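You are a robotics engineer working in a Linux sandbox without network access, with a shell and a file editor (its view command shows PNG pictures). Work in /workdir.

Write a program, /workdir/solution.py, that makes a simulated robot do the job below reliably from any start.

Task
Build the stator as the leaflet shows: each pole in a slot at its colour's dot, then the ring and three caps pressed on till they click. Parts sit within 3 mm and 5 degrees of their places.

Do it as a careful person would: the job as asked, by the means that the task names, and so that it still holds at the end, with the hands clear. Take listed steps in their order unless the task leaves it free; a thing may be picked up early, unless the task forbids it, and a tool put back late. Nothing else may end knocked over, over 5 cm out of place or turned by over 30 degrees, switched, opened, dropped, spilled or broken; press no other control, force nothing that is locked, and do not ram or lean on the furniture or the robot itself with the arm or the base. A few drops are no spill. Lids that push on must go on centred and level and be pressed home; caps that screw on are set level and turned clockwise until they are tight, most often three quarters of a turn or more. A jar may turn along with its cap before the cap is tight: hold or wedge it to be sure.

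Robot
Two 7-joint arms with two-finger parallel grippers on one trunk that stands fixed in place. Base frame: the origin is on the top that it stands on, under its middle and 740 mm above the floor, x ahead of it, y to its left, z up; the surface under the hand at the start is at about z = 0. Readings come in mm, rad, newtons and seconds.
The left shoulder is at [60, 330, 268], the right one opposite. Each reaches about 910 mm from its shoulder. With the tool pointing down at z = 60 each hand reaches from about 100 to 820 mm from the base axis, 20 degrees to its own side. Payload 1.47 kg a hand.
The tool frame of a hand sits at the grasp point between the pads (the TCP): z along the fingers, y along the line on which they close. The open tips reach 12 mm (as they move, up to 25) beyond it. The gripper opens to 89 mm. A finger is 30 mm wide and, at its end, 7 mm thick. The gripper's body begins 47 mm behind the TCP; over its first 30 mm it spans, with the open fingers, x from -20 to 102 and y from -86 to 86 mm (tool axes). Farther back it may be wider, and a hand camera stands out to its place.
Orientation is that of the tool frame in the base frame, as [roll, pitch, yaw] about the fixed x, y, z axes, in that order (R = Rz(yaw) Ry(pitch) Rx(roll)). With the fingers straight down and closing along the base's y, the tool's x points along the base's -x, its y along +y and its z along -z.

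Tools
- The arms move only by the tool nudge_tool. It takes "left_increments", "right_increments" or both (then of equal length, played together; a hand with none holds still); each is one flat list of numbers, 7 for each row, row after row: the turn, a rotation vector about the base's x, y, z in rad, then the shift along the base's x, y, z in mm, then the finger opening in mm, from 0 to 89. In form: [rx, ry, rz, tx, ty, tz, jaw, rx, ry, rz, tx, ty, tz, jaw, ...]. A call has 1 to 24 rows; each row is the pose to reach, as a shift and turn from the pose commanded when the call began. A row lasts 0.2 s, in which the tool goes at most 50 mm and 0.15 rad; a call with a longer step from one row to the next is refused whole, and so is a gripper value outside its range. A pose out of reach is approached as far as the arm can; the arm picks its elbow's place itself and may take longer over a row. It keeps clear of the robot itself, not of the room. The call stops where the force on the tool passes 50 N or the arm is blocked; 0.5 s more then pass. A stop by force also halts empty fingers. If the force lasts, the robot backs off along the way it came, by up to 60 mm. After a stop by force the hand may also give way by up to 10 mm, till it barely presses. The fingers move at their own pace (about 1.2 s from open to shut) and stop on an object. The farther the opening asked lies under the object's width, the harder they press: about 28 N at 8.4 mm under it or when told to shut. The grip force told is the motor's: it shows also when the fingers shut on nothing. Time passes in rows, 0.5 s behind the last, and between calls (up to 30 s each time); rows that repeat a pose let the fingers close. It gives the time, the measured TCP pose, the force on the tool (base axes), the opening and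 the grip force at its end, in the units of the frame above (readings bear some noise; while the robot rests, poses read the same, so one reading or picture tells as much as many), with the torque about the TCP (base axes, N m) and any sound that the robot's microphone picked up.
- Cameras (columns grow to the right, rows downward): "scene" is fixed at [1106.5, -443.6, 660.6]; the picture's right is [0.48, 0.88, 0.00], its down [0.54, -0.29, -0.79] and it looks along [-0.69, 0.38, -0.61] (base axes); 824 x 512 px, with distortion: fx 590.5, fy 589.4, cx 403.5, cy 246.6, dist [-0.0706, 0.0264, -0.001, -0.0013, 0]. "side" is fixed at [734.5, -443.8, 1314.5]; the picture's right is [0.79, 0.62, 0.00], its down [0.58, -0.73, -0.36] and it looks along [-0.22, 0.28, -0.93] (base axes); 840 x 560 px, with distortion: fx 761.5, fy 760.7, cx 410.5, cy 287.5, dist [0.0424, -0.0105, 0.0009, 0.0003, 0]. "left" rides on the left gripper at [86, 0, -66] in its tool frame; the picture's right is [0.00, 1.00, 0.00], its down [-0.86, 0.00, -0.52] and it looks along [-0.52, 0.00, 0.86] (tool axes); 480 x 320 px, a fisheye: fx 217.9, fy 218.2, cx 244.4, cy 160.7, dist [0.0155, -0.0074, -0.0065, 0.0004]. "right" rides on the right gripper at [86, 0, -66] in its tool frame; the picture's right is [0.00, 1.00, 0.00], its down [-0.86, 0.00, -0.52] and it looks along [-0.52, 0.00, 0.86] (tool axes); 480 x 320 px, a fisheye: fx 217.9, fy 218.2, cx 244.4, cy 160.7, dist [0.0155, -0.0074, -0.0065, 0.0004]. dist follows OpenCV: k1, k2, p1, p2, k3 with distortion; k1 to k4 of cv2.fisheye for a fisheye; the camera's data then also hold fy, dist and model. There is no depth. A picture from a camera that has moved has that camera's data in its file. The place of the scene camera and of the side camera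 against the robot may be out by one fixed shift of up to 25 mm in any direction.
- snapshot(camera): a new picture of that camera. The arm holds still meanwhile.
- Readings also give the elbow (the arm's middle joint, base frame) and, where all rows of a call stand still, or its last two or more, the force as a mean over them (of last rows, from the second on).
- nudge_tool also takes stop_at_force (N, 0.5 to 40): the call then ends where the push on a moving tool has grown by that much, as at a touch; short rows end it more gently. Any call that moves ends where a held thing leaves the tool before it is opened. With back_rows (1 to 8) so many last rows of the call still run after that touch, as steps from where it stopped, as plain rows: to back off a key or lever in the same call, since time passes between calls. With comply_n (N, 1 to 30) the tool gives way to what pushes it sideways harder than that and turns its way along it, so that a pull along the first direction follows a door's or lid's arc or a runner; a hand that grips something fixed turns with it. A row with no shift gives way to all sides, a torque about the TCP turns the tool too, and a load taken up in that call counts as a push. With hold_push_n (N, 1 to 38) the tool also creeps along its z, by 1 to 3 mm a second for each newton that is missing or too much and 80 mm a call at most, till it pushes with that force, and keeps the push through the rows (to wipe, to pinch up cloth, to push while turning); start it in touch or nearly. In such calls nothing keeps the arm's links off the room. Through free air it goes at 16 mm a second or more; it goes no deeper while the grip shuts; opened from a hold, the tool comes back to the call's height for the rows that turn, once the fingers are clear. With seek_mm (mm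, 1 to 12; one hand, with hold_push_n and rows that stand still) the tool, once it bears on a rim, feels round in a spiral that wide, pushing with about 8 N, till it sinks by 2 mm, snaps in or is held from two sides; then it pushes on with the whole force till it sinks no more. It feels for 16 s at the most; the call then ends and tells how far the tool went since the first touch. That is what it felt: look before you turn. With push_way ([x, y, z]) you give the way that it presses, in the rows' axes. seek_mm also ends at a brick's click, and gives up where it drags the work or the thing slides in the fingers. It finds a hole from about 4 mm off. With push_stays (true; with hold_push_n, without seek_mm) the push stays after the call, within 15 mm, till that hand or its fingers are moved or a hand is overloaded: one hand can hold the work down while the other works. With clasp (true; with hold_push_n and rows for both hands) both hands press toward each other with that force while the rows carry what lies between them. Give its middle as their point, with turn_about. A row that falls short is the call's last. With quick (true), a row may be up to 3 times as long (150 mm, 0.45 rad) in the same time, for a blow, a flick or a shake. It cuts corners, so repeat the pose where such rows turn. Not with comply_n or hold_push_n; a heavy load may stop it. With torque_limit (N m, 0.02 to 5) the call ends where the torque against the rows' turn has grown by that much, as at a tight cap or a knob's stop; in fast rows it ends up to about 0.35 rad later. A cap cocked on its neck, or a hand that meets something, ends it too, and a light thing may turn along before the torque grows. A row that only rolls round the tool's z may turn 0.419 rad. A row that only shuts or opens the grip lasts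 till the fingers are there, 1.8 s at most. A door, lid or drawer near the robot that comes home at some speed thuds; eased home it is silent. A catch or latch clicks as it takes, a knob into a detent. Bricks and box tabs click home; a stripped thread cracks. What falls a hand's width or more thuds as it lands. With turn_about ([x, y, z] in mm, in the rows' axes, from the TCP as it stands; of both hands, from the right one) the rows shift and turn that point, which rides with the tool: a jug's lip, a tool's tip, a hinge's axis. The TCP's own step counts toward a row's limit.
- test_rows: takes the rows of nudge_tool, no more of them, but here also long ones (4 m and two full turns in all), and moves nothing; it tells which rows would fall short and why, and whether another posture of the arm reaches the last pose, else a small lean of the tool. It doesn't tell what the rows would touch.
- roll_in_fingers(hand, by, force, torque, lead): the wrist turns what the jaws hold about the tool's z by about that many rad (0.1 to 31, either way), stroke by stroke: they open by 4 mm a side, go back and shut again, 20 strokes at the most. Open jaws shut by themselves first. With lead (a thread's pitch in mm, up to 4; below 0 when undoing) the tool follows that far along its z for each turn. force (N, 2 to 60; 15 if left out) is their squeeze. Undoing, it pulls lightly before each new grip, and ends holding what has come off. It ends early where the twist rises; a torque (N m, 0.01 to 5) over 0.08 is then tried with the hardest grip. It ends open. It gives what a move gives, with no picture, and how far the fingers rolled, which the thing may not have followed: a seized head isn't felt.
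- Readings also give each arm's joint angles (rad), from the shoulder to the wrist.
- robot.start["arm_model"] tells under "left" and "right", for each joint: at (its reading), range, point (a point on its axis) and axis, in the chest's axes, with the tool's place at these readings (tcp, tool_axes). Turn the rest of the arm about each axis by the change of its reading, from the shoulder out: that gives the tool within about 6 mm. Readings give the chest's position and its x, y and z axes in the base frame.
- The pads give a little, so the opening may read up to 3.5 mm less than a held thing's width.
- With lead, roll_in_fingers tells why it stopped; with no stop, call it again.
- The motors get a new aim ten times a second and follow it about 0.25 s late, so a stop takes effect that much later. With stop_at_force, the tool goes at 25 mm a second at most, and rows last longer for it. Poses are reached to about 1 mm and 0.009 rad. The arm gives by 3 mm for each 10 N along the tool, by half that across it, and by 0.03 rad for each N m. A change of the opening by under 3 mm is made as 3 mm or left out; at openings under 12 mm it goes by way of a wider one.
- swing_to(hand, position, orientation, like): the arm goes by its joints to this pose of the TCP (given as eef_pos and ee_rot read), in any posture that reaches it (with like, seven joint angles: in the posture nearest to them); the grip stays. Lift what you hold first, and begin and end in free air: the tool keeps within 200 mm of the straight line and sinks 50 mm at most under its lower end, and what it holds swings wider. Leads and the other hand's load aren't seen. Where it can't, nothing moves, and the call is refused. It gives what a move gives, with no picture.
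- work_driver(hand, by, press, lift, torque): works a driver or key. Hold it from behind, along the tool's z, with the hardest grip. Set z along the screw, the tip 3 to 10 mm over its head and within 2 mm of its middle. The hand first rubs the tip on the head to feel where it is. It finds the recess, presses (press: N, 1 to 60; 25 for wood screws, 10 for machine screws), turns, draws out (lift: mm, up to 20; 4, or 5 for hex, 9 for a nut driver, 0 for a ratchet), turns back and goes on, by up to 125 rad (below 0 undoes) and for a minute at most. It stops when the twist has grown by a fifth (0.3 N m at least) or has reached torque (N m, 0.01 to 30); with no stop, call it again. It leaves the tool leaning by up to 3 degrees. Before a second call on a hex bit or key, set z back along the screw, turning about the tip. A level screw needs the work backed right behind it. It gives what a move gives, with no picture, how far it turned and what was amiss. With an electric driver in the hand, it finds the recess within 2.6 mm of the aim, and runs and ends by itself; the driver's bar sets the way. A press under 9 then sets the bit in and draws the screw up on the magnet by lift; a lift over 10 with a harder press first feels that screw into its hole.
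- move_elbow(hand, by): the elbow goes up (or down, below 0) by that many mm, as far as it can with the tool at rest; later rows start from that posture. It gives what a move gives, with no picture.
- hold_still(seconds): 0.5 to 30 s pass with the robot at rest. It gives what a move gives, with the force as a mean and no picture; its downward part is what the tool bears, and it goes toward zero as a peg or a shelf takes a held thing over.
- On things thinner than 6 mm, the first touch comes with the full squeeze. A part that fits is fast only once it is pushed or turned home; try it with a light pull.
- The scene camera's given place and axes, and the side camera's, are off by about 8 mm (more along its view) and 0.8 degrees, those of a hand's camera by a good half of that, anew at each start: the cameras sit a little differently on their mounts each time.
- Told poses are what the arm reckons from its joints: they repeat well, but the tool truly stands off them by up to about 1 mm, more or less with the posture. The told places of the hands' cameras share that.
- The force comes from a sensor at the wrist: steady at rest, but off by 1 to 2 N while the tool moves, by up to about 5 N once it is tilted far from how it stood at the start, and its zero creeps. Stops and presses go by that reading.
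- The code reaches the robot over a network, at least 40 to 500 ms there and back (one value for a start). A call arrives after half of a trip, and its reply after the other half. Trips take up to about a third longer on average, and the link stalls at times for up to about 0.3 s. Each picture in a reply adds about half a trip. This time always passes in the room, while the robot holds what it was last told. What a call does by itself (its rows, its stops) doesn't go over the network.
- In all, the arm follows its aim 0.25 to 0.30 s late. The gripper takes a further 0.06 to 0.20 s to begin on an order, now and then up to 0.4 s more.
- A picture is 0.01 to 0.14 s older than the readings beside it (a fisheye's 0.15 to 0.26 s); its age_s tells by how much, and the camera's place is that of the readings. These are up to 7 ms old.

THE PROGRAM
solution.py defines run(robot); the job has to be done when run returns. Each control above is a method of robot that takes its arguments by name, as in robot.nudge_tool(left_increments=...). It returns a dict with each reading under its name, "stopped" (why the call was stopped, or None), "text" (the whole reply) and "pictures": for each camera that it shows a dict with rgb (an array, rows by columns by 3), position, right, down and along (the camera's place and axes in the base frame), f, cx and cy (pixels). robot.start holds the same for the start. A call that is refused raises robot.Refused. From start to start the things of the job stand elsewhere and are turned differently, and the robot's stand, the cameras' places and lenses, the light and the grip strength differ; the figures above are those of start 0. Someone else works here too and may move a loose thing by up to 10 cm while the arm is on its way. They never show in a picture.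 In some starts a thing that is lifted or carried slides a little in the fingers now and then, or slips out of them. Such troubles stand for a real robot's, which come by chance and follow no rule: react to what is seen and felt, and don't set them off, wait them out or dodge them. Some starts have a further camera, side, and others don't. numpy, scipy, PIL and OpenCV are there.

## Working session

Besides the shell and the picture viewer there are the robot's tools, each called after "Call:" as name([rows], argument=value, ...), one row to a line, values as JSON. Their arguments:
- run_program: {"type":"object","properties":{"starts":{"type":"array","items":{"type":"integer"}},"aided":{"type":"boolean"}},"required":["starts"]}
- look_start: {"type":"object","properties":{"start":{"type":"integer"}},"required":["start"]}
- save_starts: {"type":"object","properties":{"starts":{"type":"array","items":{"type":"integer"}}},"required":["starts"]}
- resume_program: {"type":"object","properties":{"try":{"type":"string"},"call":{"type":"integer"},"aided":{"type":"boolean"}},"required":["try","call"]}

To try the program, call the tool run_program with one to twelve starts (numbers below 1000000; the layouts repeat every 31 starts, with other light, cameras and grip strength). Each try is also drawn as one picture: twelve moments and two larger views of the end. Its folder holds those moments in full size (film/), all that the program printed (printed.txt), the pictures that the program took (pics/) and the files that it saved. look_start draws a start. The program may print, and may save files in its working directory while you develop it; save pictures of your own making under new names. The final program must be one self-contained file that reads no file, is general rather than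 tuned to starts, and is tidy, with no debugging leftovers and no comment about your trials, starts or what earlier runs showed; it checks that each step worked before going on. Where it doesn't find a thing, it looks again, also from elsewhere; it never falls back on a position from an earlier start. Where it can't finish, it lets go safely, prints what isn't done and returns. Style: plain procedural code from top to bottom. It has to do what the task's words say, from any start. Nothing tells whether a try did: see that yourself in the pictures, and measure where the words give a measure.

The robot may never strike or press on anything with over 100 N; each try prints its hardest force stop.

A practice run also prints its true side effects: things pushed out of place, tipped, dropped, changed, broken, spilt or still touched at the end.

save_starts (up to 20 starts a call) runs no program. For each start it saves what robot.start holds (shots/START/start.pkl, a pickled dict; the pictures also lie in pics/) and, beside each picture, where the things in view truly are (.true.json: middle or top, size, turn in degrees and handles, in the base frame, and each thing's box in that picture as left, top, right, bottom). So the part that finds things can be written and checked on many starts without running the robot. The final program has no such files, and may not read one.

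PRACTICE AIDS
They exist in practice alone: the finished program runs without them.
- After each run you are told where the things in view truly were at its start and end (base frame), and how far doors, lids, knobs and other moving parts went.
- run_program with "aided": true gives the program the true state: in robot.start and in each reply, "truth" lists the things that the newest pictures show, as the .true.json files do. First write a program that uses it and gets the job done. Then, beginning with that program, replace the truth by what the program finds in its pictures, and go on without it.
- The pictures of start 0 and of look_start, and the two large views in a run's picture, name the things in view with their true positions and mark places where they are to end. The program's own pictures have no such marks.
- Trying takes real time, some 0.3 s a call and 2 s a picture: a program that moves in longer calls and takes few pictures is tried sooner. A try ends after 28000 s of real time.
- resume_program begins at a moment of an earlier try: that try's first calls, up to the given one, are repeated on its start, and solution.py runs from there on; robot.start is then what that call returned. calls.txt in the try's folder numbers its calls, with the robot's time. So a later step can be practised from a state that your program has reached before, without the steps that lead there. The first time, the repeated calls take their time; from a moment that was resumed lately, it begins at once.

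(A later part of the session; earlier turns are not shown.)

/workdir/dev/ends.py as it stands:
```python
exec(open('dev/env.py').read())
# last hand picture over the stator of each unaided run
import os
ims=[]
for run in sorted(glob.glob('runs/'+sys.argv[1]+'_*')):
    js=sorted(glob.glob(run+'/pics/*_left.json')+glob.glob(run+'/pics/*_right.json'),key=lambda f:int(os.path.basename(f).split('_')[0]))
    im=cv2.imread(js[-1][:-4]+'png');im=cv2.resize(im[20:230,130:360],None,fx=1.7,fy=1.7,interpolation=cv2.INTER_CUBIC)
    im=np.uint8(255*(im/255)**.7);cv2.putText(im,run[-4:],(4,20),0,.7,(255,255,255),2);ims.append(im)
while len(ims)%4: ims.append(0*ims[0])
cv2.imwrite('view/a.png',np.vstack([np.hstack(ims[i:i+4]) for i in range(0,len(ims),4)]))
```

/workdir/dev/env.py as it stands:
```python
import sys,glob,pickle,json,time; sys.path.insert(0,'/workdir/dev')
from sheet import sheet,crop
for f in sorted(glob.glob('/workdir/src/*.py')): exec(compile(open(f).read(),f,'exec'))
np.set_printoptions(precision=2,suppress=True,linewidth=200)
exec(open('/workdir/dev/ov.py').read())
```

View /workdir/view/a.png

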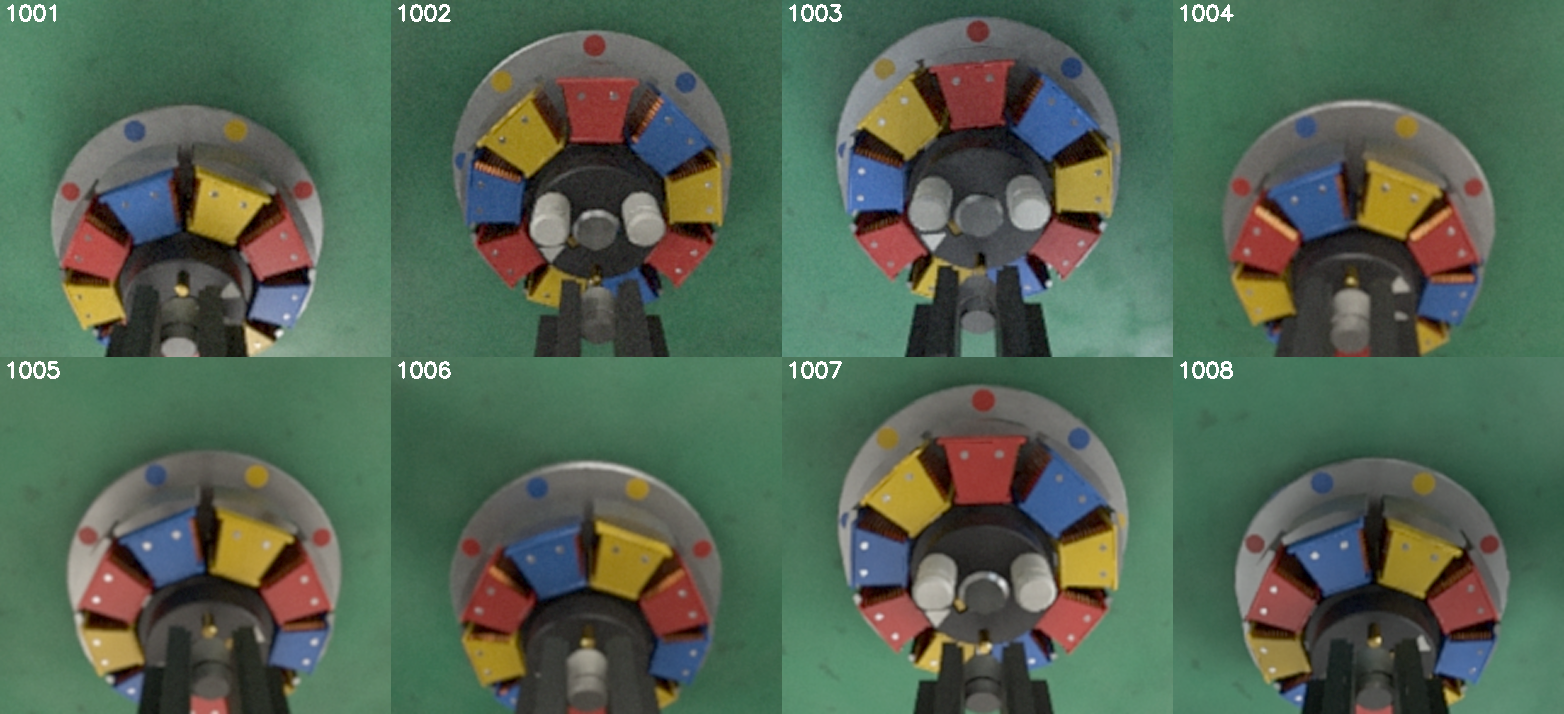

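Call:
run_program(starts=[1009,1010,1011,1012,1013,1014,1015,1016,1017,1018,1019,1020])

```text
start 1009: the program ran to its end; ended at 1423 s after 705 calls; force stops 0; side effects: none; picture: runs/036_start1009/film.png
truly, at the start (base frame, mm): stator carrier middle [344.0, -237.0, 32.0], turned -39.0 degrees; red stator pole middle [179.0, -282.0, 19.0], turned -61.0 degrees; yellow stator pole middle [528.0, -366.0, 19.0], turned -146.0 degrees; blue stator pole middle [217.0, -10.0, 19.0], turned -100.0 degrees; red stator pole middle [535.0, -264.0, 19.0], turned 64.0 degrees; yellow stator pole middle [488.0, -129.0, 19.0], turned -169.0 degrees; blue stator pole middle [449.0, -395.0, 19.0], turned -142.0 degrees; red stator pole middle [121.0, -26.0, 19.0], turned 68.0 degrees; yellow stator pole middle [263.0, -73.0, 19.0], turned -9.0 degrees; blue stator pole middle [693.0, -270.0, 19.0], turned -80.0 degrees; connection ring middle [367.0, 12.0, 14.0], turned 28.0 degrees; masking cap middle [478.0, -292.0, 9.0], turned -80.0 degrees; masking cap middle [754.0, -424.0, 9.0], turned -86.0 degrees; masking cap middle [639.0, -254.0, 9.0], turned -121.0 degrees; stator leaflet middle [658.0, -12.0, 133.0], turned -44.0 degrees
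truly, at the end (base frame, mm): stator carrier middle [342.0, -240.0, 32.0], turned -40.0 degrees; red stator pole middle [383.0, -246.0, 31.0], turned -8.0 degrees; yellow stator pole middle [378.0, -219.0, 31.0], turned 30.0 degrees; blue stator pole middle [301.0, -247.0, 31.0], turned -171.0 degrees; red stator pole middle [315.0, -272.0, 31.0], turned -130.0 degrees; yellow stator pole middle [306.0, -219.0, 31.0], turned 150.0 degrees; blue stator pole middle [356.0, -201.0, 31.0], turned 69.0 degrees; red stator pole middle [328.0, -201.0, 31.0], turned 110.0 degrees; yellow stator pole middle [343.0, -282.0, 31.0], turned -89.0 degrees; blue stator pole middle [369.0, -271.0, 31.0], turned -50.0 degrees; connection ring middle [342.0, -240.0, 57.0], turned -40.0 degrees; masking cap middle [354.0, -225.0, 70.0], turned 20.0 degrees; masking cap middle [348.0, -258.0, 70.0], turned 152.0 degrees; masking cap middle [323.0, -237.0, 70.0], turned -85.0 degrees; stator leaflet middle [658.0, -12.0, 133.0], turned -44.0 degrees
blue pole: stopped (left hand): the held thing left the tool; the commanded pose is now the measured one; trying again.
The stator is built.

start 1010: the program ran to its end; ended at 1374 s after 777 calls; force stops 0; side effects: none; picture: runs/036_start1010/film.png
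truly, at the start (base frame, mm): stator carrier middle [372.0, -172.0, 32.0], turned -130.0 degrees; red stator pole middle [214.0, -309.0, 19.0], turned 10.0 degrees; yellow stator pole middle [572.0, -234.0, 19.0], turned -99.0 degrees; blue stator pole middle [204.0, -186.0, 19.0], turned 39.0 degrees; red stator pole middle [521.0, -288.0, 19.0], turned -151.0 degrees; yellow stator pole middle [385.0, 20.0, 19.0], turned -94.0 degrees; blue stator pole middle [369.0, -359.0, 19.0], turned -31.0 degrees; red stator pole middle [226.0, -18.0, 19.0], turned -71.0 degrees; yellow stator pole middle [201.0, -103.0, 19.0], turned 47.0 degrees; blue stator pole middle [632.0, -266.0, 19.0], turned 24.0 degrees; connection ring middle [421.0, 91.0, 14.0], turned -133.0 degrees; masking cap middle [608.0, -360.0, 9.0], turned 88.0 degrees; masking cap middle [720.0, -442.0, 9.0], turned 26.0 degrees; masking cap middle [703.0, -376.0, 9.0], turned 104.0 degrees; stator leaflet middle [669.0, -44.0, 133.0], turned -42.0 degrees
truly, at the end (base frame, mm): stator carrier middle [373.0, -172.0, 32.0], turned -130.0 degrees; red stator pole middle [341.0, -145.0, 31.0], turned 140.0 degrees; yellow stator pole middle [394.0, -208.0, 31.0], turned -61.0 degrees; blue stator pole middle [366.0, -131.0, 31.0], turned 100.0 degrees; red stator pole middle [413.0, -157.0, 31.0], turned 19.0 degrees; yellow stator pole middle [332.0, -172.0, 31.0], turned -180.0 degrees; blue stator pole middle [412.0, -185.0, 31.0], turned -20.0 degrees; red stator pole middle [366.0, -213.0, 31.0], turned -100.0 degrees; yellow stator pole middle [394.0, -136.0, 31.0], turned 59.0 degrees; blue stator pole middle [342.0, -199.0, 31.0], turned -140.0 degrees; connection ring middle [373.0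, -172.0, 57.0], turned -130.0 degrees; masking cap middle [376.0, -153.0, 70.0], turned 25.0 degrees; masking cap middle [355.0, -178.0, 70.0], turned -13.0 degrees; masking cap middle [388.0, -184.0, 70.0], turned 107.0 degrees; stator leaflet middle [669.0, -44.0, 133.0], turned -42.0 degrees
cap: stopped (right hand): the held thing left the tool; the commanded pose is now the measured one; trying again.
The stator is built.

start 1011: the program ran to its end; ended at 931 s after 589 calls; force stops 0; side effects: none; picture: runs/036_start1011/film.png
truly, at the start (base frame, mm): stator carrier middle [381.0, -195.0, 32.0], turned -30.0 degrees; red stator pole middle [202.0, -329.0, 19.0], turned -142.0 degrees; yellow stator pole middle [582.0, -340.0, 19.0], turned -12.0 degrees; blue stator pole middle [202.0, -203.0, 19.0], turned 159.0 degrees; red stator pole middle [467.0, -314.0, 19.0], turned -135.0 degrees; yellow stator pole middle [321.0, -31.0, 19.0], turned 14.0 degrees; blue stator pole middle [324.0, -355.0, 19.0], turned -111.0 degrees; red stator pole middle [195.0, -64.0, 19.0], turned -141.0 degrees; yellow stator pole middle [252.0, -89.0, 19.0], turned -57.0 degrees; blue stator pole middle [550.0, -115.0, 19.0], turned -48.0 degrees; connection ring middle [135.0, 15.0, 14.0], turned 47.0 degrees; masking cap middle [442.0, -425.0, 9.0], turned 137.0 degrees; masking cap middle [610.0, -528.0, 9.0], turned -24.0 degrees; masking cap middle [597.0, -239.0, 9.0], turned -64.0 degrees; stator leaflet middle [625.0, 29.0, 133.0], turned -45.0 degrees
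truly, at the end (base frame, mm): stator carrier middle [382.0, -195.0, 32.0], turned -30.0 degrees; red stator pole middle [361.0, -159.0, 31.0], turned 119.0 degrees; yellow stator pole middle [414.0, -170.0, 31.0], turned 39.0 degrees; blue stator pole middle [389.0, -155.0, 31.0], turned 80.0 degrees; red stator pole middle [425.0, -196.0, 31.0], turned -1.0 degrees; yellow stator pole middle [389.0, -237.0, 31.0], turned -81.0 degrees; blue stator pole middle [414.0, -222.0, 31.0], turned -40.0 degrees; red stator pole middle [362.0, -231.0, 31.0], turned -120.0 degrees; yellow stator pole middle [343.0, -181.0, 31.0], turned 160.0 degrees; blue stator pole middle [343.0, -209.0, 31.0], turned -160.0 degrees; connection ring middle [382.0, -195.0, 57.0], turned -29.0 degrees; masking cap middle [391.0, -179.0, 70.0], turned -75.0 degrees; masking cap middle [363.0, -196.0, 70.0], turned -120.0 degrees; masking cap middle [392.0, -212.0, 70.0], turned 153.0 degrees; stator leaflet middle [625.0, 29.0, 133.0], turned -45.0 degrees
yellow pole: the fingers shut on nothing; trying again.
The stator is built.

start 1012: the program ran to its end; ended at 1498 s after 823 calls; force stops 0; side effects: none; picture: runs/036_start1012/film.png
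truly, at the start (base frame, mm): stator carrier middle [245.0, 255.0, 32.0], turned -94.0 degrees; red stator pole middle [212.0, 434.0, 19.0], turned 137.0 degrees; yellow stator pole middle [382.0, 141.0, 19.0], turned -149.0 degrees; blue stator pole middle [291.0, 468.0, 19.0], turned -177.0 degrees; red stator pole middle [304.0, 62.0, 19.0], turned 138.0 degrees; yellow stator pole middle [411.0, 351.0, 19.0], turned 157.0 degrees; blue stator pole middle [101.0, 224.0, 19.0], turned -39.0 degrees; red stator pole middle [168.0, 496.0, 19.0], turned -94.0 degrees; yellow stator pole middle [389.0, 276.0, 19.0], turned -28.0 degrees; blue stator pole middle [430.0, 46.0, 19.0], turned -120.0 degrees; connection ring middle [367.0, 449.0, 14.0], turned -89.0 degrees; masking cap middle [313.0, 119.0, 9.0], turned -72.0 degrees; masking cap middle [352.0, -44.0, 9.0], turned -78.0 degrees; masking cap middle [357.0, 69.0, 9.0], turned -61.0 degrees; stator leaflet middle [588.0, 321.0, 133.0], turned -97.0 degrees; blue stator bench bin middle [655.0, -170.0, 50.0], turned -88.0 degrees
truly, at the end (base frame, mm): stator carrier middle [245.0, 255.0, 32.0], turned -93.0 degrees; red stator pole middle [264.0, 217.0, 31.0], turned -63.0 degrees; yellow stator pole middle [240.0, 297.0, 31.0], turned 97.0 degrees; blue stator pole middle [286.0, 267.0, 31.0], turned 17.0 degrees; red stator pole middle [203.0, 258.0, 31.0], turned 176.0 degrees; yellow stator pole middle [212.0, 231.0, 31.0], turned -144.0 degrees; blue stator pole middle [235.0, 215.0, 31.0], turned -104.0 degrees; red stator pole middle [268.0, 290.0, 31.0], turned 56.0 degrees; yellow stator pole middle [284.0, 239.0, 31.0], turned -23.0 degrees; blue stator pole middle [215.0, 285.0, 31.0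], turned 135.0 degrees; connection ring middle [245.0, 255.0, 57.0], turned -93.0 degrees; masking cap middle [235.0, 239.0, 70.0], turned 23.0 degrees; masking cap middle [237.0, 272.0, 70.0], turned -8.0 degrees; masking cap middle [264.0, 254.0, 70.0], turned -115.0 degrees; stator leaflet middle [588.0, 321.0, 133.0], turned -97.0 degrees
red pole: the part is not as it was seen; trying again.
The stator is built.

start 1013: the program ran to its end; ended at 1473 s after 836 calls; force stops 0; side effects: none; picture: runs/036_start1013/film.png
truly, at the start (base frame, mm): stator carrier middle [431.0, 285.0, 32.0], turned -174.0 degrees; red stator pole middle [226.0, 425.0, 19.0], turned -12.0 degrees; yellow stator pole middle [245.0, 72.0, 19.0], turned -55.0 degrees; blue stator pole middle [246.0, 543.0, 19.0], turned -94.0 degrees; red stator pole middle [382.0, 162.0, 19.0], turned -159.0 degrees; yellow stator pole middle [292.0, 318.0, 19.0], turned -30.0 degrees; blue stator pole middle [162.0, 225.0, 19.0], turned -33.0 degrees; red stator pole middle [382.0, 626.0, 19.0], turned 13.0 degrees; yellow stator pole middle [343.0, 446.0, 19.0], turned -86.0 degrees; blue stator pole middle [449.0, 97.0, 19.0], turned 37.0 degrees; connection ring middle [490.0, 522.0, 14.0], turned -33.0 degrees; masking cap middle [213.0, 23.0, 9.0], turned 1.0 degrees; masking cap middle [347.0, 56.0, 9.0], turned -93.0 degrees; masking cap middle [390.0, 44.0, 9.0], turned -47.0 degrees; stator leaflet middle [670.0, 372.0, 133.0], turned -84.0 degrees
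truly, at the end (base frame, mm): stator carrier middle [429.0, 284.0, 32.0], turned -174.0 degrees; red stator pole middle [426.0, 326.0, 31.0], turned 93.0 degrees; yellow stator pole middle [399.0, 314.0, 31.0], turned 136.0 degrees; blue stator pole middle [448.0, 247.0, 31.0], turned -63.0 degrees; red stator pole middle [467.0, 268.0, 31.0], turned -24.0 degrees; yellow stator pole middle [419.0, 244.0, 31.0], turned -104.0 degrees; blue stator pole middle [388.0, 288.0, 31.0], turned 175.0 degrees; red stator pole middle [395.0, 259.0, 31.0], turned -144.0 degrees; yellow stator pole middle [470.0, 296.0, 31.0], turned 17.0 degrees; blue stator pole middle [453.0, 319.0, 31.0], turned 56.0 degrees; connection ring middle [429.0, 284.0, 57.0], turned -178.0 degrees; masking cap middle [412.0, 293.0, 70.0], turned -19.0 degrees; masking cap middle [445.0, 294.0, 70.0], turned -68.0 degrees; masking cap middle [430.0, 265.0, 70.0], turned 91.0 degrees; yellow stator bench bin middle [705.0, -285.0, 50.0], turned -93.0 degrees; blue stator bench bin middle [705.0, -120.0, 50.0], turned -88.0 degrees
red pole: stopped (left hand): the held thing left the tool; the commanded pose is now the measured one; trying again.
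yellow pole: stopped in row 5 (left hand): the held thing left the tool; the commanded pose is now the measured one; trying again.
yellow pole: the part is not as it was seen; trying again.
The stator is built.

start 1014: the program ran to its end; ended at 1342 s after 657 calls; force stops 0; side effects: none; picture: runs/036_start1014/film.png
truly, at the start (base frame, mm): stator carrier middle [313.0, 266.0, 32.0], turned -89.0 degrees; red stator pole middle [191.0, 435.0, 19.0], turned -79.0 degrees; yellow stator pole middle [436.0, 163.0, 19.0], turned 117.0 degrees; blue stator pole middle [349.0, 511.0, 19.0], turned 157.0 degrees; red stator pole middle [428.0, 227.0, 19.0], turned 9.0 degrees; yellow stator pole middle [419.0, 426.0, 19.0], turned -6.0 degrees; blue stator pole middle [211.0, 137.0, 19.0], turned 115.0 degrees; red stator pole middle [270.0, 651.0, 19.0], turned 54.0 degrees; yellow stator pole middle [431.0, 318.0, 19.0], turned 16.0 degrees; blue stator pole middle [415.0, 31.0, 19.0], turned 153.0 degrees; connection ring middle [429.0, 534.0, 14.0], turned -42.0 degrees; masking cap middle [259.0, 36.0, 9.0], turned 14.0 degrees; masking cap middle [466.0, -97.0, 9.0], turned -18.0 degrees; masking cap middle [328.0, 61.0, 9.0], turned 118.0 degrees; stator leaflet middle [632.0, 241.0, 133.0], turned -88.0 degrees; blue stator bench bin middle [705.0, -120.0, 50.0], turned -88.0 degrees
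truly, at the end (base frame, mm): stator carrier middle [313.0, 266.0, 32.0], turned -89.0 degrees; red stator pole middle [271.0, 265.0, 31.0], turned -179.0 degrees; yellow stator pole middle [352.0, 253.0, 31.0], turned -19.0 degrees; blue stator pole middle [351.0, 281.0, 31.0], turned 21.0 degrees; red stator pole middle [334.0, 231.0, 31.0], turned -59.0 degrees; yellow stator pole middle [281.0, 239.0, 31.0], turned -139.0 degrees; blue stator pole middle [307.0, 225.0, 31.0], turned -99.0 degrees; red stator pole middle [333.0, 302.0, 31.0], turned 61.0 degrees; yellow stator pole middle [305.0, 307.0, 31.0], turned 99.0 degrees; blue stator pole middle [280.0, 293.0, 31.0], turned 141.0 degrees; connection ring middle [313.0, 266.0, 57.0], turned -86.0 degrees; masking cap middle [332.0, 268.0, 70.0], turned -30.0 degrees; masking cap middle [302.0, 282.0, 70.0], turned 58.0 degrees; masking cap middle [304.0, 249.0, 70.0], turned 133.0 degrees
The stator is built.

start 1015: the program ran to its end; ended at 1094 s after 590 calls; force stops 0; side effects: none; picture: runs/036_start1015/film.png
truly, at the start (base frame, mm): stator carrier middle [500.0, -80.0, 32.0], turned 0.0 degrees; red stator pole middle [312.0, -186.0, 19.0], turned 68.0 degrees; yellow stator pole middle [745.0, -131.0, 19.0], turned -112.0 degrees; blue stator pole middle [320.0, -113.0, 19.0], turned -69.0 degrees; red stator pole middle [636.0, -85.0, 19.0], turned -111.0 degrees; yellow stator pole middle [378.0, 54.0, 19.0], turned 100.0 degrees; blue stator pole middle [625.0, -222.0, 19.0], turned -31.0 degrees; red stator pole middle [175.0, -91.0, 19.0], turned 67.0 degrees; yellow stator pole middle [474.0, 38.0, 19.0], turned -8.0 degrees; blue stator pole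 middle [648.0, -6.0, 19.0], turned -102.0 degrees; connection ring middle [209.0, 27.0, 14.0], turned 131.0 degrees; masking cap middle [643.0, -167.0, 9.0], turned 107.0 degrees; masking cap middle [874.0, 29.0, 9.0], turned -10.0 degrees; masking cap middle [639.0, 42.0, 9.0], turned -133.0 degrees; stator leaflet middle [611.0, 209.0, 133.0], turned 6.0 degrees
truly, at the end (base frame, mm): stator carrier middle [501.0, -79.0, 32.0], turned 0.0 degrees; red stator pole middle [538.0, -58.0, 31.0], turned 30.0 degrees; yellow stator pole middle [527.0, -111.0, 31.0], turned -51.0 degrees; blue stator pole middle [474.0, -112.0, 31.0], turned -129.0 degrees; red stator pole middle [501.0, -121.0, 31.0], turned -89.0 degrees; yellow stator pole middle [459.0, -86.0, 31.0], turned -170.0 degrees; blue stator pole middle [487.0, -40.0, 31.0], turned 110.0 degrees; red stator pole middle [464.0, -58.0, 31.0], turned 150.0 degrees; yellow stator pole middle [516.0, -40.0, 31.0], turned 70.0 degrees; blue stator pole middle [543.0, -87.0, 31.0], turned -11.0 degrees; connection ring middle [501.0, -79.0, 57.0], turned 0.0 degrees; masking cap middle [484.0, -89.0, 70.0], turned -179.0 degrees; masking cap middle [501.0, -60.0, 70.0], turned -45.0 degrees; masking cap middle [517.0, -89.0, 70.0], turned -158.0 degrees; stator leaflet middle [611.0, 209.0, 133.0], turned 6.0 degrees
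cap: the left arm falls short of the pose; trying again.
The stator is built.

start 1016: the program ran to its end; ended at 1122 s after 690 calls; force stops 0; side effects: none; picture: runs/036_start1016/film.png
truly, at the start (base frame, mm): stator carrier middle [326.0, 237.0, 32.0], turned 123.0 degrees; red stator pole middle [213.0, 407.0, 19.0], turned -123.0 degrees; yellow stator pole middle [265.0, 63.0, 19.0], turned -89.0 degrees; blue stator pole middle [281.0, 494.0, 19.0], turned -4.0 degrees; red stator pole middle [336.0, 89.0, 19.0], turned 9.0 degrees; yellow stator pole middle [377.0, 452.0, 19.0], turned 28.0 degrees; blue stator pole middle [112.0, 130.0, 19.0], turned 60.0 degrees; red stator pole middle [182.0, 494.0, 19.0], turned 175.0 degrees; yellow stator pole middle [287.0, 380.0, 19.0], turned 163.0 degrees; blue stator pole middle [503.0, 105.0, 19.0], turned -111.0 degrees; connection ring middle [374.0, 536.0, 14.0], turned 54.0 degrees; masking cap middle [366.0, -33.0, 9.0], turned -44.0 degrees; masking cap middle [251.0, -32.0, 9.0], turned 163.0 degrees; masking cap middle [307.0, -16.0, 9.0], turned -170.0 degrees; stator leaflet middle [563.0, 363.0, 133.0], turned -92.0 degrees; blue stator bench bin middle [655.0, -170.0, 50.0], turned -88.0 degrees
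truly, at the end (base frame, mm): stator carrier middle [327.0, 237.0, 32.0], turned 123.0 degrees; red stator pole middle [290.0, 256.0, 31.0], turned 153.0 degrees; yellow stator pole middle [286.0, 228.0, 31.0], turned -168.0 degrees; blue stator pole middle [368.0, 232.0, 31.0], turned -8.0 degrees; red stator pole middle [329.0, 195.0, 31.0], turned -87.0 degrees; yellow stator pole middle [355.0, 206.0, 31.0], turned -47.0 degrees; blue stator pole middle [311.0, 275.0, 31.0], turned 112.0 degrees; red stator pole middle [363.0, 260.0, 31.0], turned 33.0 degrees; yellow stator pole middle [339.0, 276.0, 31.0], turned 73.0 degrees; blue stator pole middle [302.0, 204.0, 31.0], turned -127.0 degrees; connection ring middle [327.0, 237.0, 57.0], turned 123.0 degrees; masking cap middle [311.0, 226.0, 70.0], turned 31.0 degrees; masking cap middle [326.0, 256.0, 70.0], turned -149.0 degrees; masking cap middle [344.0, 228.0, 70.0], turned 149.0 degrees; stator leaflet middle [563.0, 363.0, 133.0], turned -92.0 degrees
red pole: stopped in row 7 (right hand): the held thing left the tool; the commanded pose is now the measured one; trying again.
The stator is built.

start 1017: the program ran to its end; ended at 1112 s after 700 calls; force stops 0; side effects: none; picture: runs/036_start1017/film.png
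truly, at the start (base frame, mm): stator carrier middle [379.0, 284.0, 32.0], turned 81.0 degrees; red stator pole middle [218.0, 418.0, 19.0], turned 165.0 degrees; yellow stator pole middle [331.0, 98.0, 19.0], turned -168.0 degrees; blue stator pole middle [326.0, 551.0, 19.0], turned -141.0 degrees; red stator pole middle [228.0, 279.0, 19.0], turned -167.0 degrees; yellow stator pole middle [435.0, 408.0, 19.0], turned -54.0 degrees; blue stator pole middle [158.0, 225.0, 19.0], turned 175.0 degrees; red stator pole middle [244.0, 495.0, 19.0], turned 71.0 degrees; yellow stator pole middle [333.0, 486.0, 19.0], turned -169.0 degrees; blue stator pole middle [417.0, 159.0, 19.0], turned 168.0 degrees; connection ring middle [443.0, 544.0, 14.0], turned 53.0 degrees; masking cap middle [289.0, 28.0, 9.0], turned 143.0 degrees; masking cap middle [407.0, 2.0, 9.0], turned -92.0 degrees; masking cap middle [470.0, 79.0, 9.0], turned -18.0 degrees; stator leaflet middle [624.0, 313.0, 133.0], turned -88.0 degrees
truly, at the end (base frame, mm): stator carrier middle [376.0, 283.0, 32.0], turned 82.0 degrees; red stator pole middle [360.0, 322.0, 31.0], turned 112.0 degrees; yellow stator pole middle [340.0, 303.0, 31.0], turned 152.0 degrees; blue stator pole middle [389.0, 323.0, 31.0], turned 72.0 degrees; red stator pole middle [351.0, 251.0, 31.0], turned -128.0 degrees; yellow stator pole middle [412.0, 306.0, 31.0], turned 32.0 degrees; blue stator pole middle [335.0, 275.0, 31.0], turned -169.0 degrees; red stator pole middle [418.0, 278.0, 31.0], turned -8.0 degrees; yellow stator pole middle [377.0, 242.0, 31.0], turned -88.0 degrees; blue stator pole middle [404.0, 252.0, 31.0], turned -49.0 degrees; connection ring middle [376.0, 283.0, 57.0], turned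 83.0 degrees; masking cap middle [383.0, 266.0, 70.0], turned 77.0 degrees; masking cap middle [357.0, 286.0, 70.0], turned -63.0 degrees; masking cap middle [387.0, 299.0, 70.0], turned 78.0 degrees
red pole: stopped in row 7 (left hand): the held thing left the tool; the commanded pose is now the measured one; trying again.
red pole: the part is not as it was seen; trying again.
red pole: stopped in row 4 (left hand): the held thing left the tool; the commanded pose is now the measured one; trying again.
The stator is built.

start 1018: the program ran to its end; ended at 1356 s after 675 calls; force stops 0; side effects: none; picture: runs/036_start1018/film.png
truly, at the start (base frame, mm): stator carrier middle [266.0, 94.0, 32.0], turned 85.0 degrees; red stator pole middle [175.0, 247.0, 19.0], turned 161.0 degrees; yellow stator pole middle [115.0, -112.0, 19.0], turned 163.0 degrees; blue stator pole middle [190.0, 346.0, 19.0], turned 111.0 degrees; red stator pole middle [136.0, 61.0, 19.0], turned 147.0 degrees; yellow stator pole middle [391.0, 140.0, 19.0], turned -152.0 degrees; blue stator pole middle [173.0, -25.0, 19.0], turned -80.0 degrees; red stator pole middle [326.0, 429.0, 19.0], turned -43.0 degrees; yellow stator pole middle [142.0, 166.0, 19.0], turned -165.0 degrees; blue stator pole middle [232.0, -102.0, 19.0], turned -162.0 degrees; connection ring middle [331.0, 266.0, 14.0], turned -107.0 degrees; masking cap middle [197.0, -172.0, 9.0], turned 98.0 degrees; masking cap middle [220.0, -293.0, 9.0], turned -29.0 degrees; masking cap middle [378.0, -30.0, 9.0], turned -120.0 degrees; stator leaflet middle [563.0, 132.0, 133.0], turned -83.0 degrees; blue stator bench bin middle [605.0, -320.0, 50.0], turned -88.0 degrees
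truly, at the end (base frame, mm): stator carrier middle [266.0, 94.0, 32.0], turned 85.0 degrees; red stator pole middle [242.0, 60.0, 31.0], turned -124.0 degrees; yellow stator pole middle [228.0, 111.0, 31.0], turned 157.0 degrees; blue stator pole middle [226.0, 84.0, 31.0], turned -165.0 degrees; red stator pole middle [248.0, 132.0, 31.0], turned 113.0 degrees; yellow stator pole middle [270.0, 52.0, 31.0], turned -84.0 degrees; blue stator pole middle [295.0, 64.0, 31.0], turned -46.0 degrees; red stator pole middle [307.0, 90.0, 31.0], turned -5.0 degrees; yellow stator pole middle [300.0, 119.0, 31.0], turned 36.0 degrees; blue stator pole middle [276.0, 134.0, 31.0], turned 74.0 degrees; connection ring middle [266.0, 94.0, 57.0], turned 85.0 degrees; masking cap middle [274.0, 77.0, 70.0], turned 29.0 degrees; masking cap middle [277.0, 110.0, 70.0], turned 76.0 degrees; masking cap middle [247.0, 96.0, 70.0], turned -165.0 degrees; yellow stator bench bin middle [605.0, -485.0, 50.0], turned -93.0 degrees; blue stator bench bin middle [605.0, -320.0, 50.0], turned -88.0 degrees
yellow pole: the left arm has taken another posture than was asked; trying again.
The stator is built.

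start 1019: the program ran to its end; ended at 1256 s after 727 calls; force stops 0; side effects: none; picture: runs/036_start1019/film.png
truly, at the start (base frame, mm): stator carrier middle [555.0, -55.0, 32.0], turned 90.0 degrees; red stator pole middle [453.0, -180.0, 19.0], turned 124.0 degrees; yellow stator pole middle [712.0, 65.0, 19.0], turned -173.0 degrees; blue stator pole middle [362.0, -108.0, 19.0], turned 17.0 degrees; red stator pole middle [577.0, 79.0, 19.0], turned -62.0 degrees; yellow stator pole middle [335.0, 26.0, 19.0], turned 89.0 degrees; blue stator pole middle [682.0, -20.0, 19.0], turned 128.0 degrees; red stator pole middle [187.0, 30.0, 19.0], turned -127.0 degrees; yellow stator pole middle [501.0, 83.0, 19.0], turned -85.0 degrees; blue stator pole middle [733.0, 151.0, 19.0], turned -169.0 degrees; connection ring middle [290.0, 117.0, 14.0], turned 102.0 degrees; masking cap middle [798.0, 102.0, 9.0], turned 155.0 degrees; masking cap middle [862.0, 43.0, 9.0], turned -71.0 degrees; masking cap middle [899.0, 115.0, 9.0], turned -166.0 degrees; stator leaflet middle [590.0, 307.0, 133.0], turned -3.0 degrees
truly, at the end (base frame, mm): stator carrier middle [555.0, -55.0, 32.0], turned 90.0 degrees; red stator pole middle [534.0, -19.0, 31.0], turned 120.0 degrees; yellow stator pole middle [587.0, -28.0, 31.0], turned 40.0 degrees; blue stator pole middle [587.0, -82.0, 31.0], turned -39.0 degrees; red stator pole middle [534.0, -92.0, 31.0], turned -119.0 degrees; yellow stator pole middle [516.0, -42.0, 31.0], turned 161.0 degrees; blue stator pole middle [516.0, -69.0, 31.0], turned -160.0 degrees; red stator pole middle [596.0, -54.0, 31.0], turned 1.0 degrees; yellow stator pole middle [563.0, -96.0, 31.0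], turned -79.0 degrees; blue stator pole middle [562.0, -14.0, 31.0], turned 80.0 degrees; connection ring middle [555.0, -55.0, 57.0], turned 90.0 degrees; masking cap middle [564.0, -39.0, 70.0], turned 158.0 degrees; masking cap middle [536.0, -55.0, 70.0], turned 15.0 degrees; masking cap middle [564.0, -72.0, 70.0], turned -49.0 degrees; stator leaflet middle [590.0, 307.0, 133.0], turned -3.0 degrees
red pole: stopped (right hand): the held thing left the tool; the commanded pose is now the measured one; trying again.
red pole: stopped in row 3 (right hand): the held thing left the tool; the commanded pose is now the measured one; trying again.
yellow pole: the left arm falls short of the pose; trying again.
The stator is built.

start 1020: the program ran to its end; ended at 1196 s after 578 calls; force stops 0; side effects: none; picture: runs/036_start1020/film.png
truly, at the start (base frame, mm): stator carrier middle [454.0, -73.0, 32.0], turned 5.0 degrees; red stator pole middle [254.0, -141.0, 19.0], turned -99.0 degrees; yellow stator pole middle [573.0, 67.0, 19.0], turned -117.0 degrees; blue stator pole middle [245.0, 26.0, 19.0], turned -103.0 degrees; red stator pole middle [573.0, -5.0, 19.0], turned -86.0 degrees; yellow stator pole middle [373.0, 116.0, 19.0], turned -72.0 degrees; blue stator pole middle [616.0, -65.0, 19.0], turned 155.0 degrees; red stator pole middle [197.0, -114.0, 19.0], turned 174.0 degrees; yellow stator pole middle [328.0, -114.0, 19.0], turned -56.0 degrees; blue stator pole middle [704.0, 36.0, 19.0], turned 124.0 degrees; connection ring middle [169.0, 140.0, 14.0], turned -7.0 degrees; masking cap middle [720.0, -112.0, 9.0], turned 125.0 degrees; masking cap middle [787.0, -102.0, 9.0], turned 94.0 degrees;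 masking cap middle [741.0, 121.0, 9.0], turned -147.0 degrees; stator leaflet middle [457.0, 307.0, 133.0], turned -11.0 degrees
truly, at the end (base frame, mm): stator carrier middle [454.0, -72.0, 32.0], turned 5.0 degrees; red stator pole middle [489.0, -49.0, 31.0], turned 33.0 degrees; yellow stator pole middle [484.0, -102.0, 31.0], turned -42.0 degrees; blue stator pole middle [430.0, -106.0, 31.0], turned -126.0 degrees; red stator pole middle [457.0, -114.0, 31.0], turned -88.0 degrees; yellow stator pole middle [414.0, -83.0, 31.0], turned -164.0 degrees; blue stator pole middle [438.0, -35.0, 31.0], turned 114.0 degrees; red stator pole middle [416.0, -54.0, 31.0], turned 152.0 degrees; yellow stator pole middle [466.0, -32.0, 31.0], turned 75.0 degrees; blue stator pole middle [495.0, -77.0, 31.0], turned -6.0 degrees; connection ring middle [454.0, -72.0, 57.0], turned 4.0 degrees; masking cap middle [439.0, -83.0, 70.0], turned 115.0 degrees; masking cap middle [471.0, -81.0, 70.0], turned 27.0 degrees; masking cap middle [453.0, -54.0, 70.0], turned 169.0 degrees; stator leaflet middle [457.0, 307.0, 133.0], turned -11.0 degrees
The stator is built.
```

```bash
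cd /workdir && wc -l solution.py && ls dev | head -50 && ls runs | tail -30 && python dev/ends.py 036
```

```text
1947 solution.py
_resume.py
bench.py
build.sh
cal0.pkl
cal10.pkl
calls.py
cam.py
caps.py
drops.py
ends.py
env.py
exp1.py
exp10.py
exp11.py
exp12.py
exp13.py
exp14.py
exp15.py
exp16.py
exp17.py
exp2.py
exp3.py
exp4.py
exp5.py
exp6.py
exp7.py
exp8.py
exp9.py
held.py
jaw.py
kin.py
lib0.py
lib1.py
lib2.py
moves.py
mute.txt
ov.py
poles.pkl
poles2.pkl
resume.sh
ring1.py
rings.pkl
rooms.pkl
sheet.py
short.py
src_013
src_018
src_021
src_031
src_034
030_start12
031_start12
031_start5
032_start5
032_start9
033_start14
033_start9
034_start1001
034_start1002
034_start1003
034_start1004
034_start1005
034_start1006
034_start1007
034_start1008
035_start20
035_start26
035_start4
036_start1009
036_start1010
036_start1011
036_start1012
036_start1013
036_start1014
036_start1015
036_start1016
036_start1017
036_start1018
036_start1019
036_start1020
```

View /workdir/view/a.png

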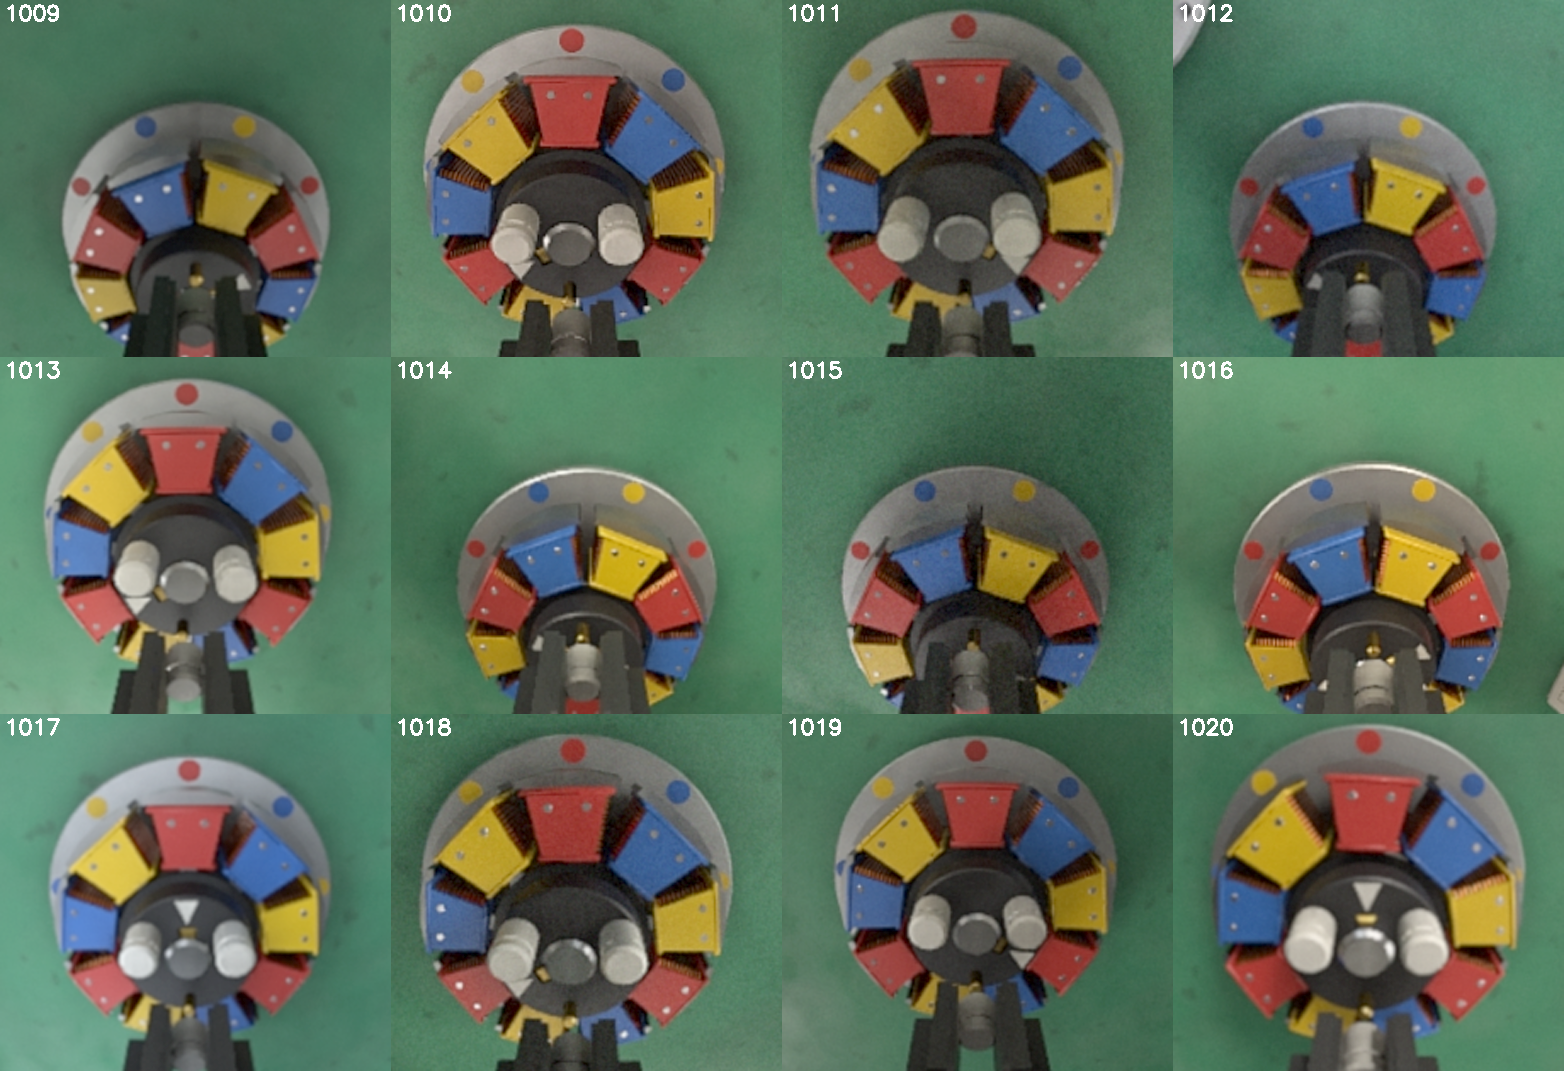

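```bash
cd /workdir && cat dev/build.sh; ls src; wc -l src/*; cat dev/ends.py
```

```text
#!/bin/bash
cd /workdir; python - "$@" <<'P'
import sys,glob
parts=[open(f).read().strip('\n') for f in sorted(glob.glob('src/*.py'))]
s='\n\n\n'.join(parts)+'\n'
for f in sys.argv[1:]: s+=open(f).read()
compile(s,'solution.py','exec');open('solution.py','w').write(s);print(len(s.split('\n')),'lines')
P
10_head.py
20_camera.py
25_parts.py
30_arm.py
40_room.py
50_motion.py
60_vision.py
70_carrier.py
80_handling.py
85_strays.py
90_job.py
   69 src/10_head.py
   58 src/20_camera.py
   76 src/25_parts.py
   48 src/30_arm.py
  112 src/40_room.py
  336 src/50_motion.py
  294 src/60_vision.py
  166 src/70_carrier.py
  320 src/80_handling.py
  151 src/85_strays.py
  309 src/90_job.py
 1939 total
exec(open('dev/env.py').read())
# last hand picture over the stator of each unaided run
import os
ims=[]
for run in sorted(glob.glob('runs/'+sys.argv[1]+'_*')):
    js=sorted(glob.glob(run+'/pics/*_left.json')+glob.glob(run+'/pics/*_right.json'),key=lambda f:int(os.path.basename(f).split('_')[0]))
    im=cv2.imread(js[-1][:-4]+'png');im=cv2.resize(im[20:230,130:360],None,fx=1.7,fy=1.7,interpolation=cv2.INTER_CUBIC)
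    im=np.uint8(255*(im/255)**.7);cv2.putText(im,run[-4:],(4,20),0,.7,(255,255,255),2);ims.append(im)
while len(ims)%4: ims.append(0*ims[0])
cv2.imwrite('view/a.png',np.vstack([np.hstack(ims[i:i+4]) for i in range(0,len(ims),4)]))
```

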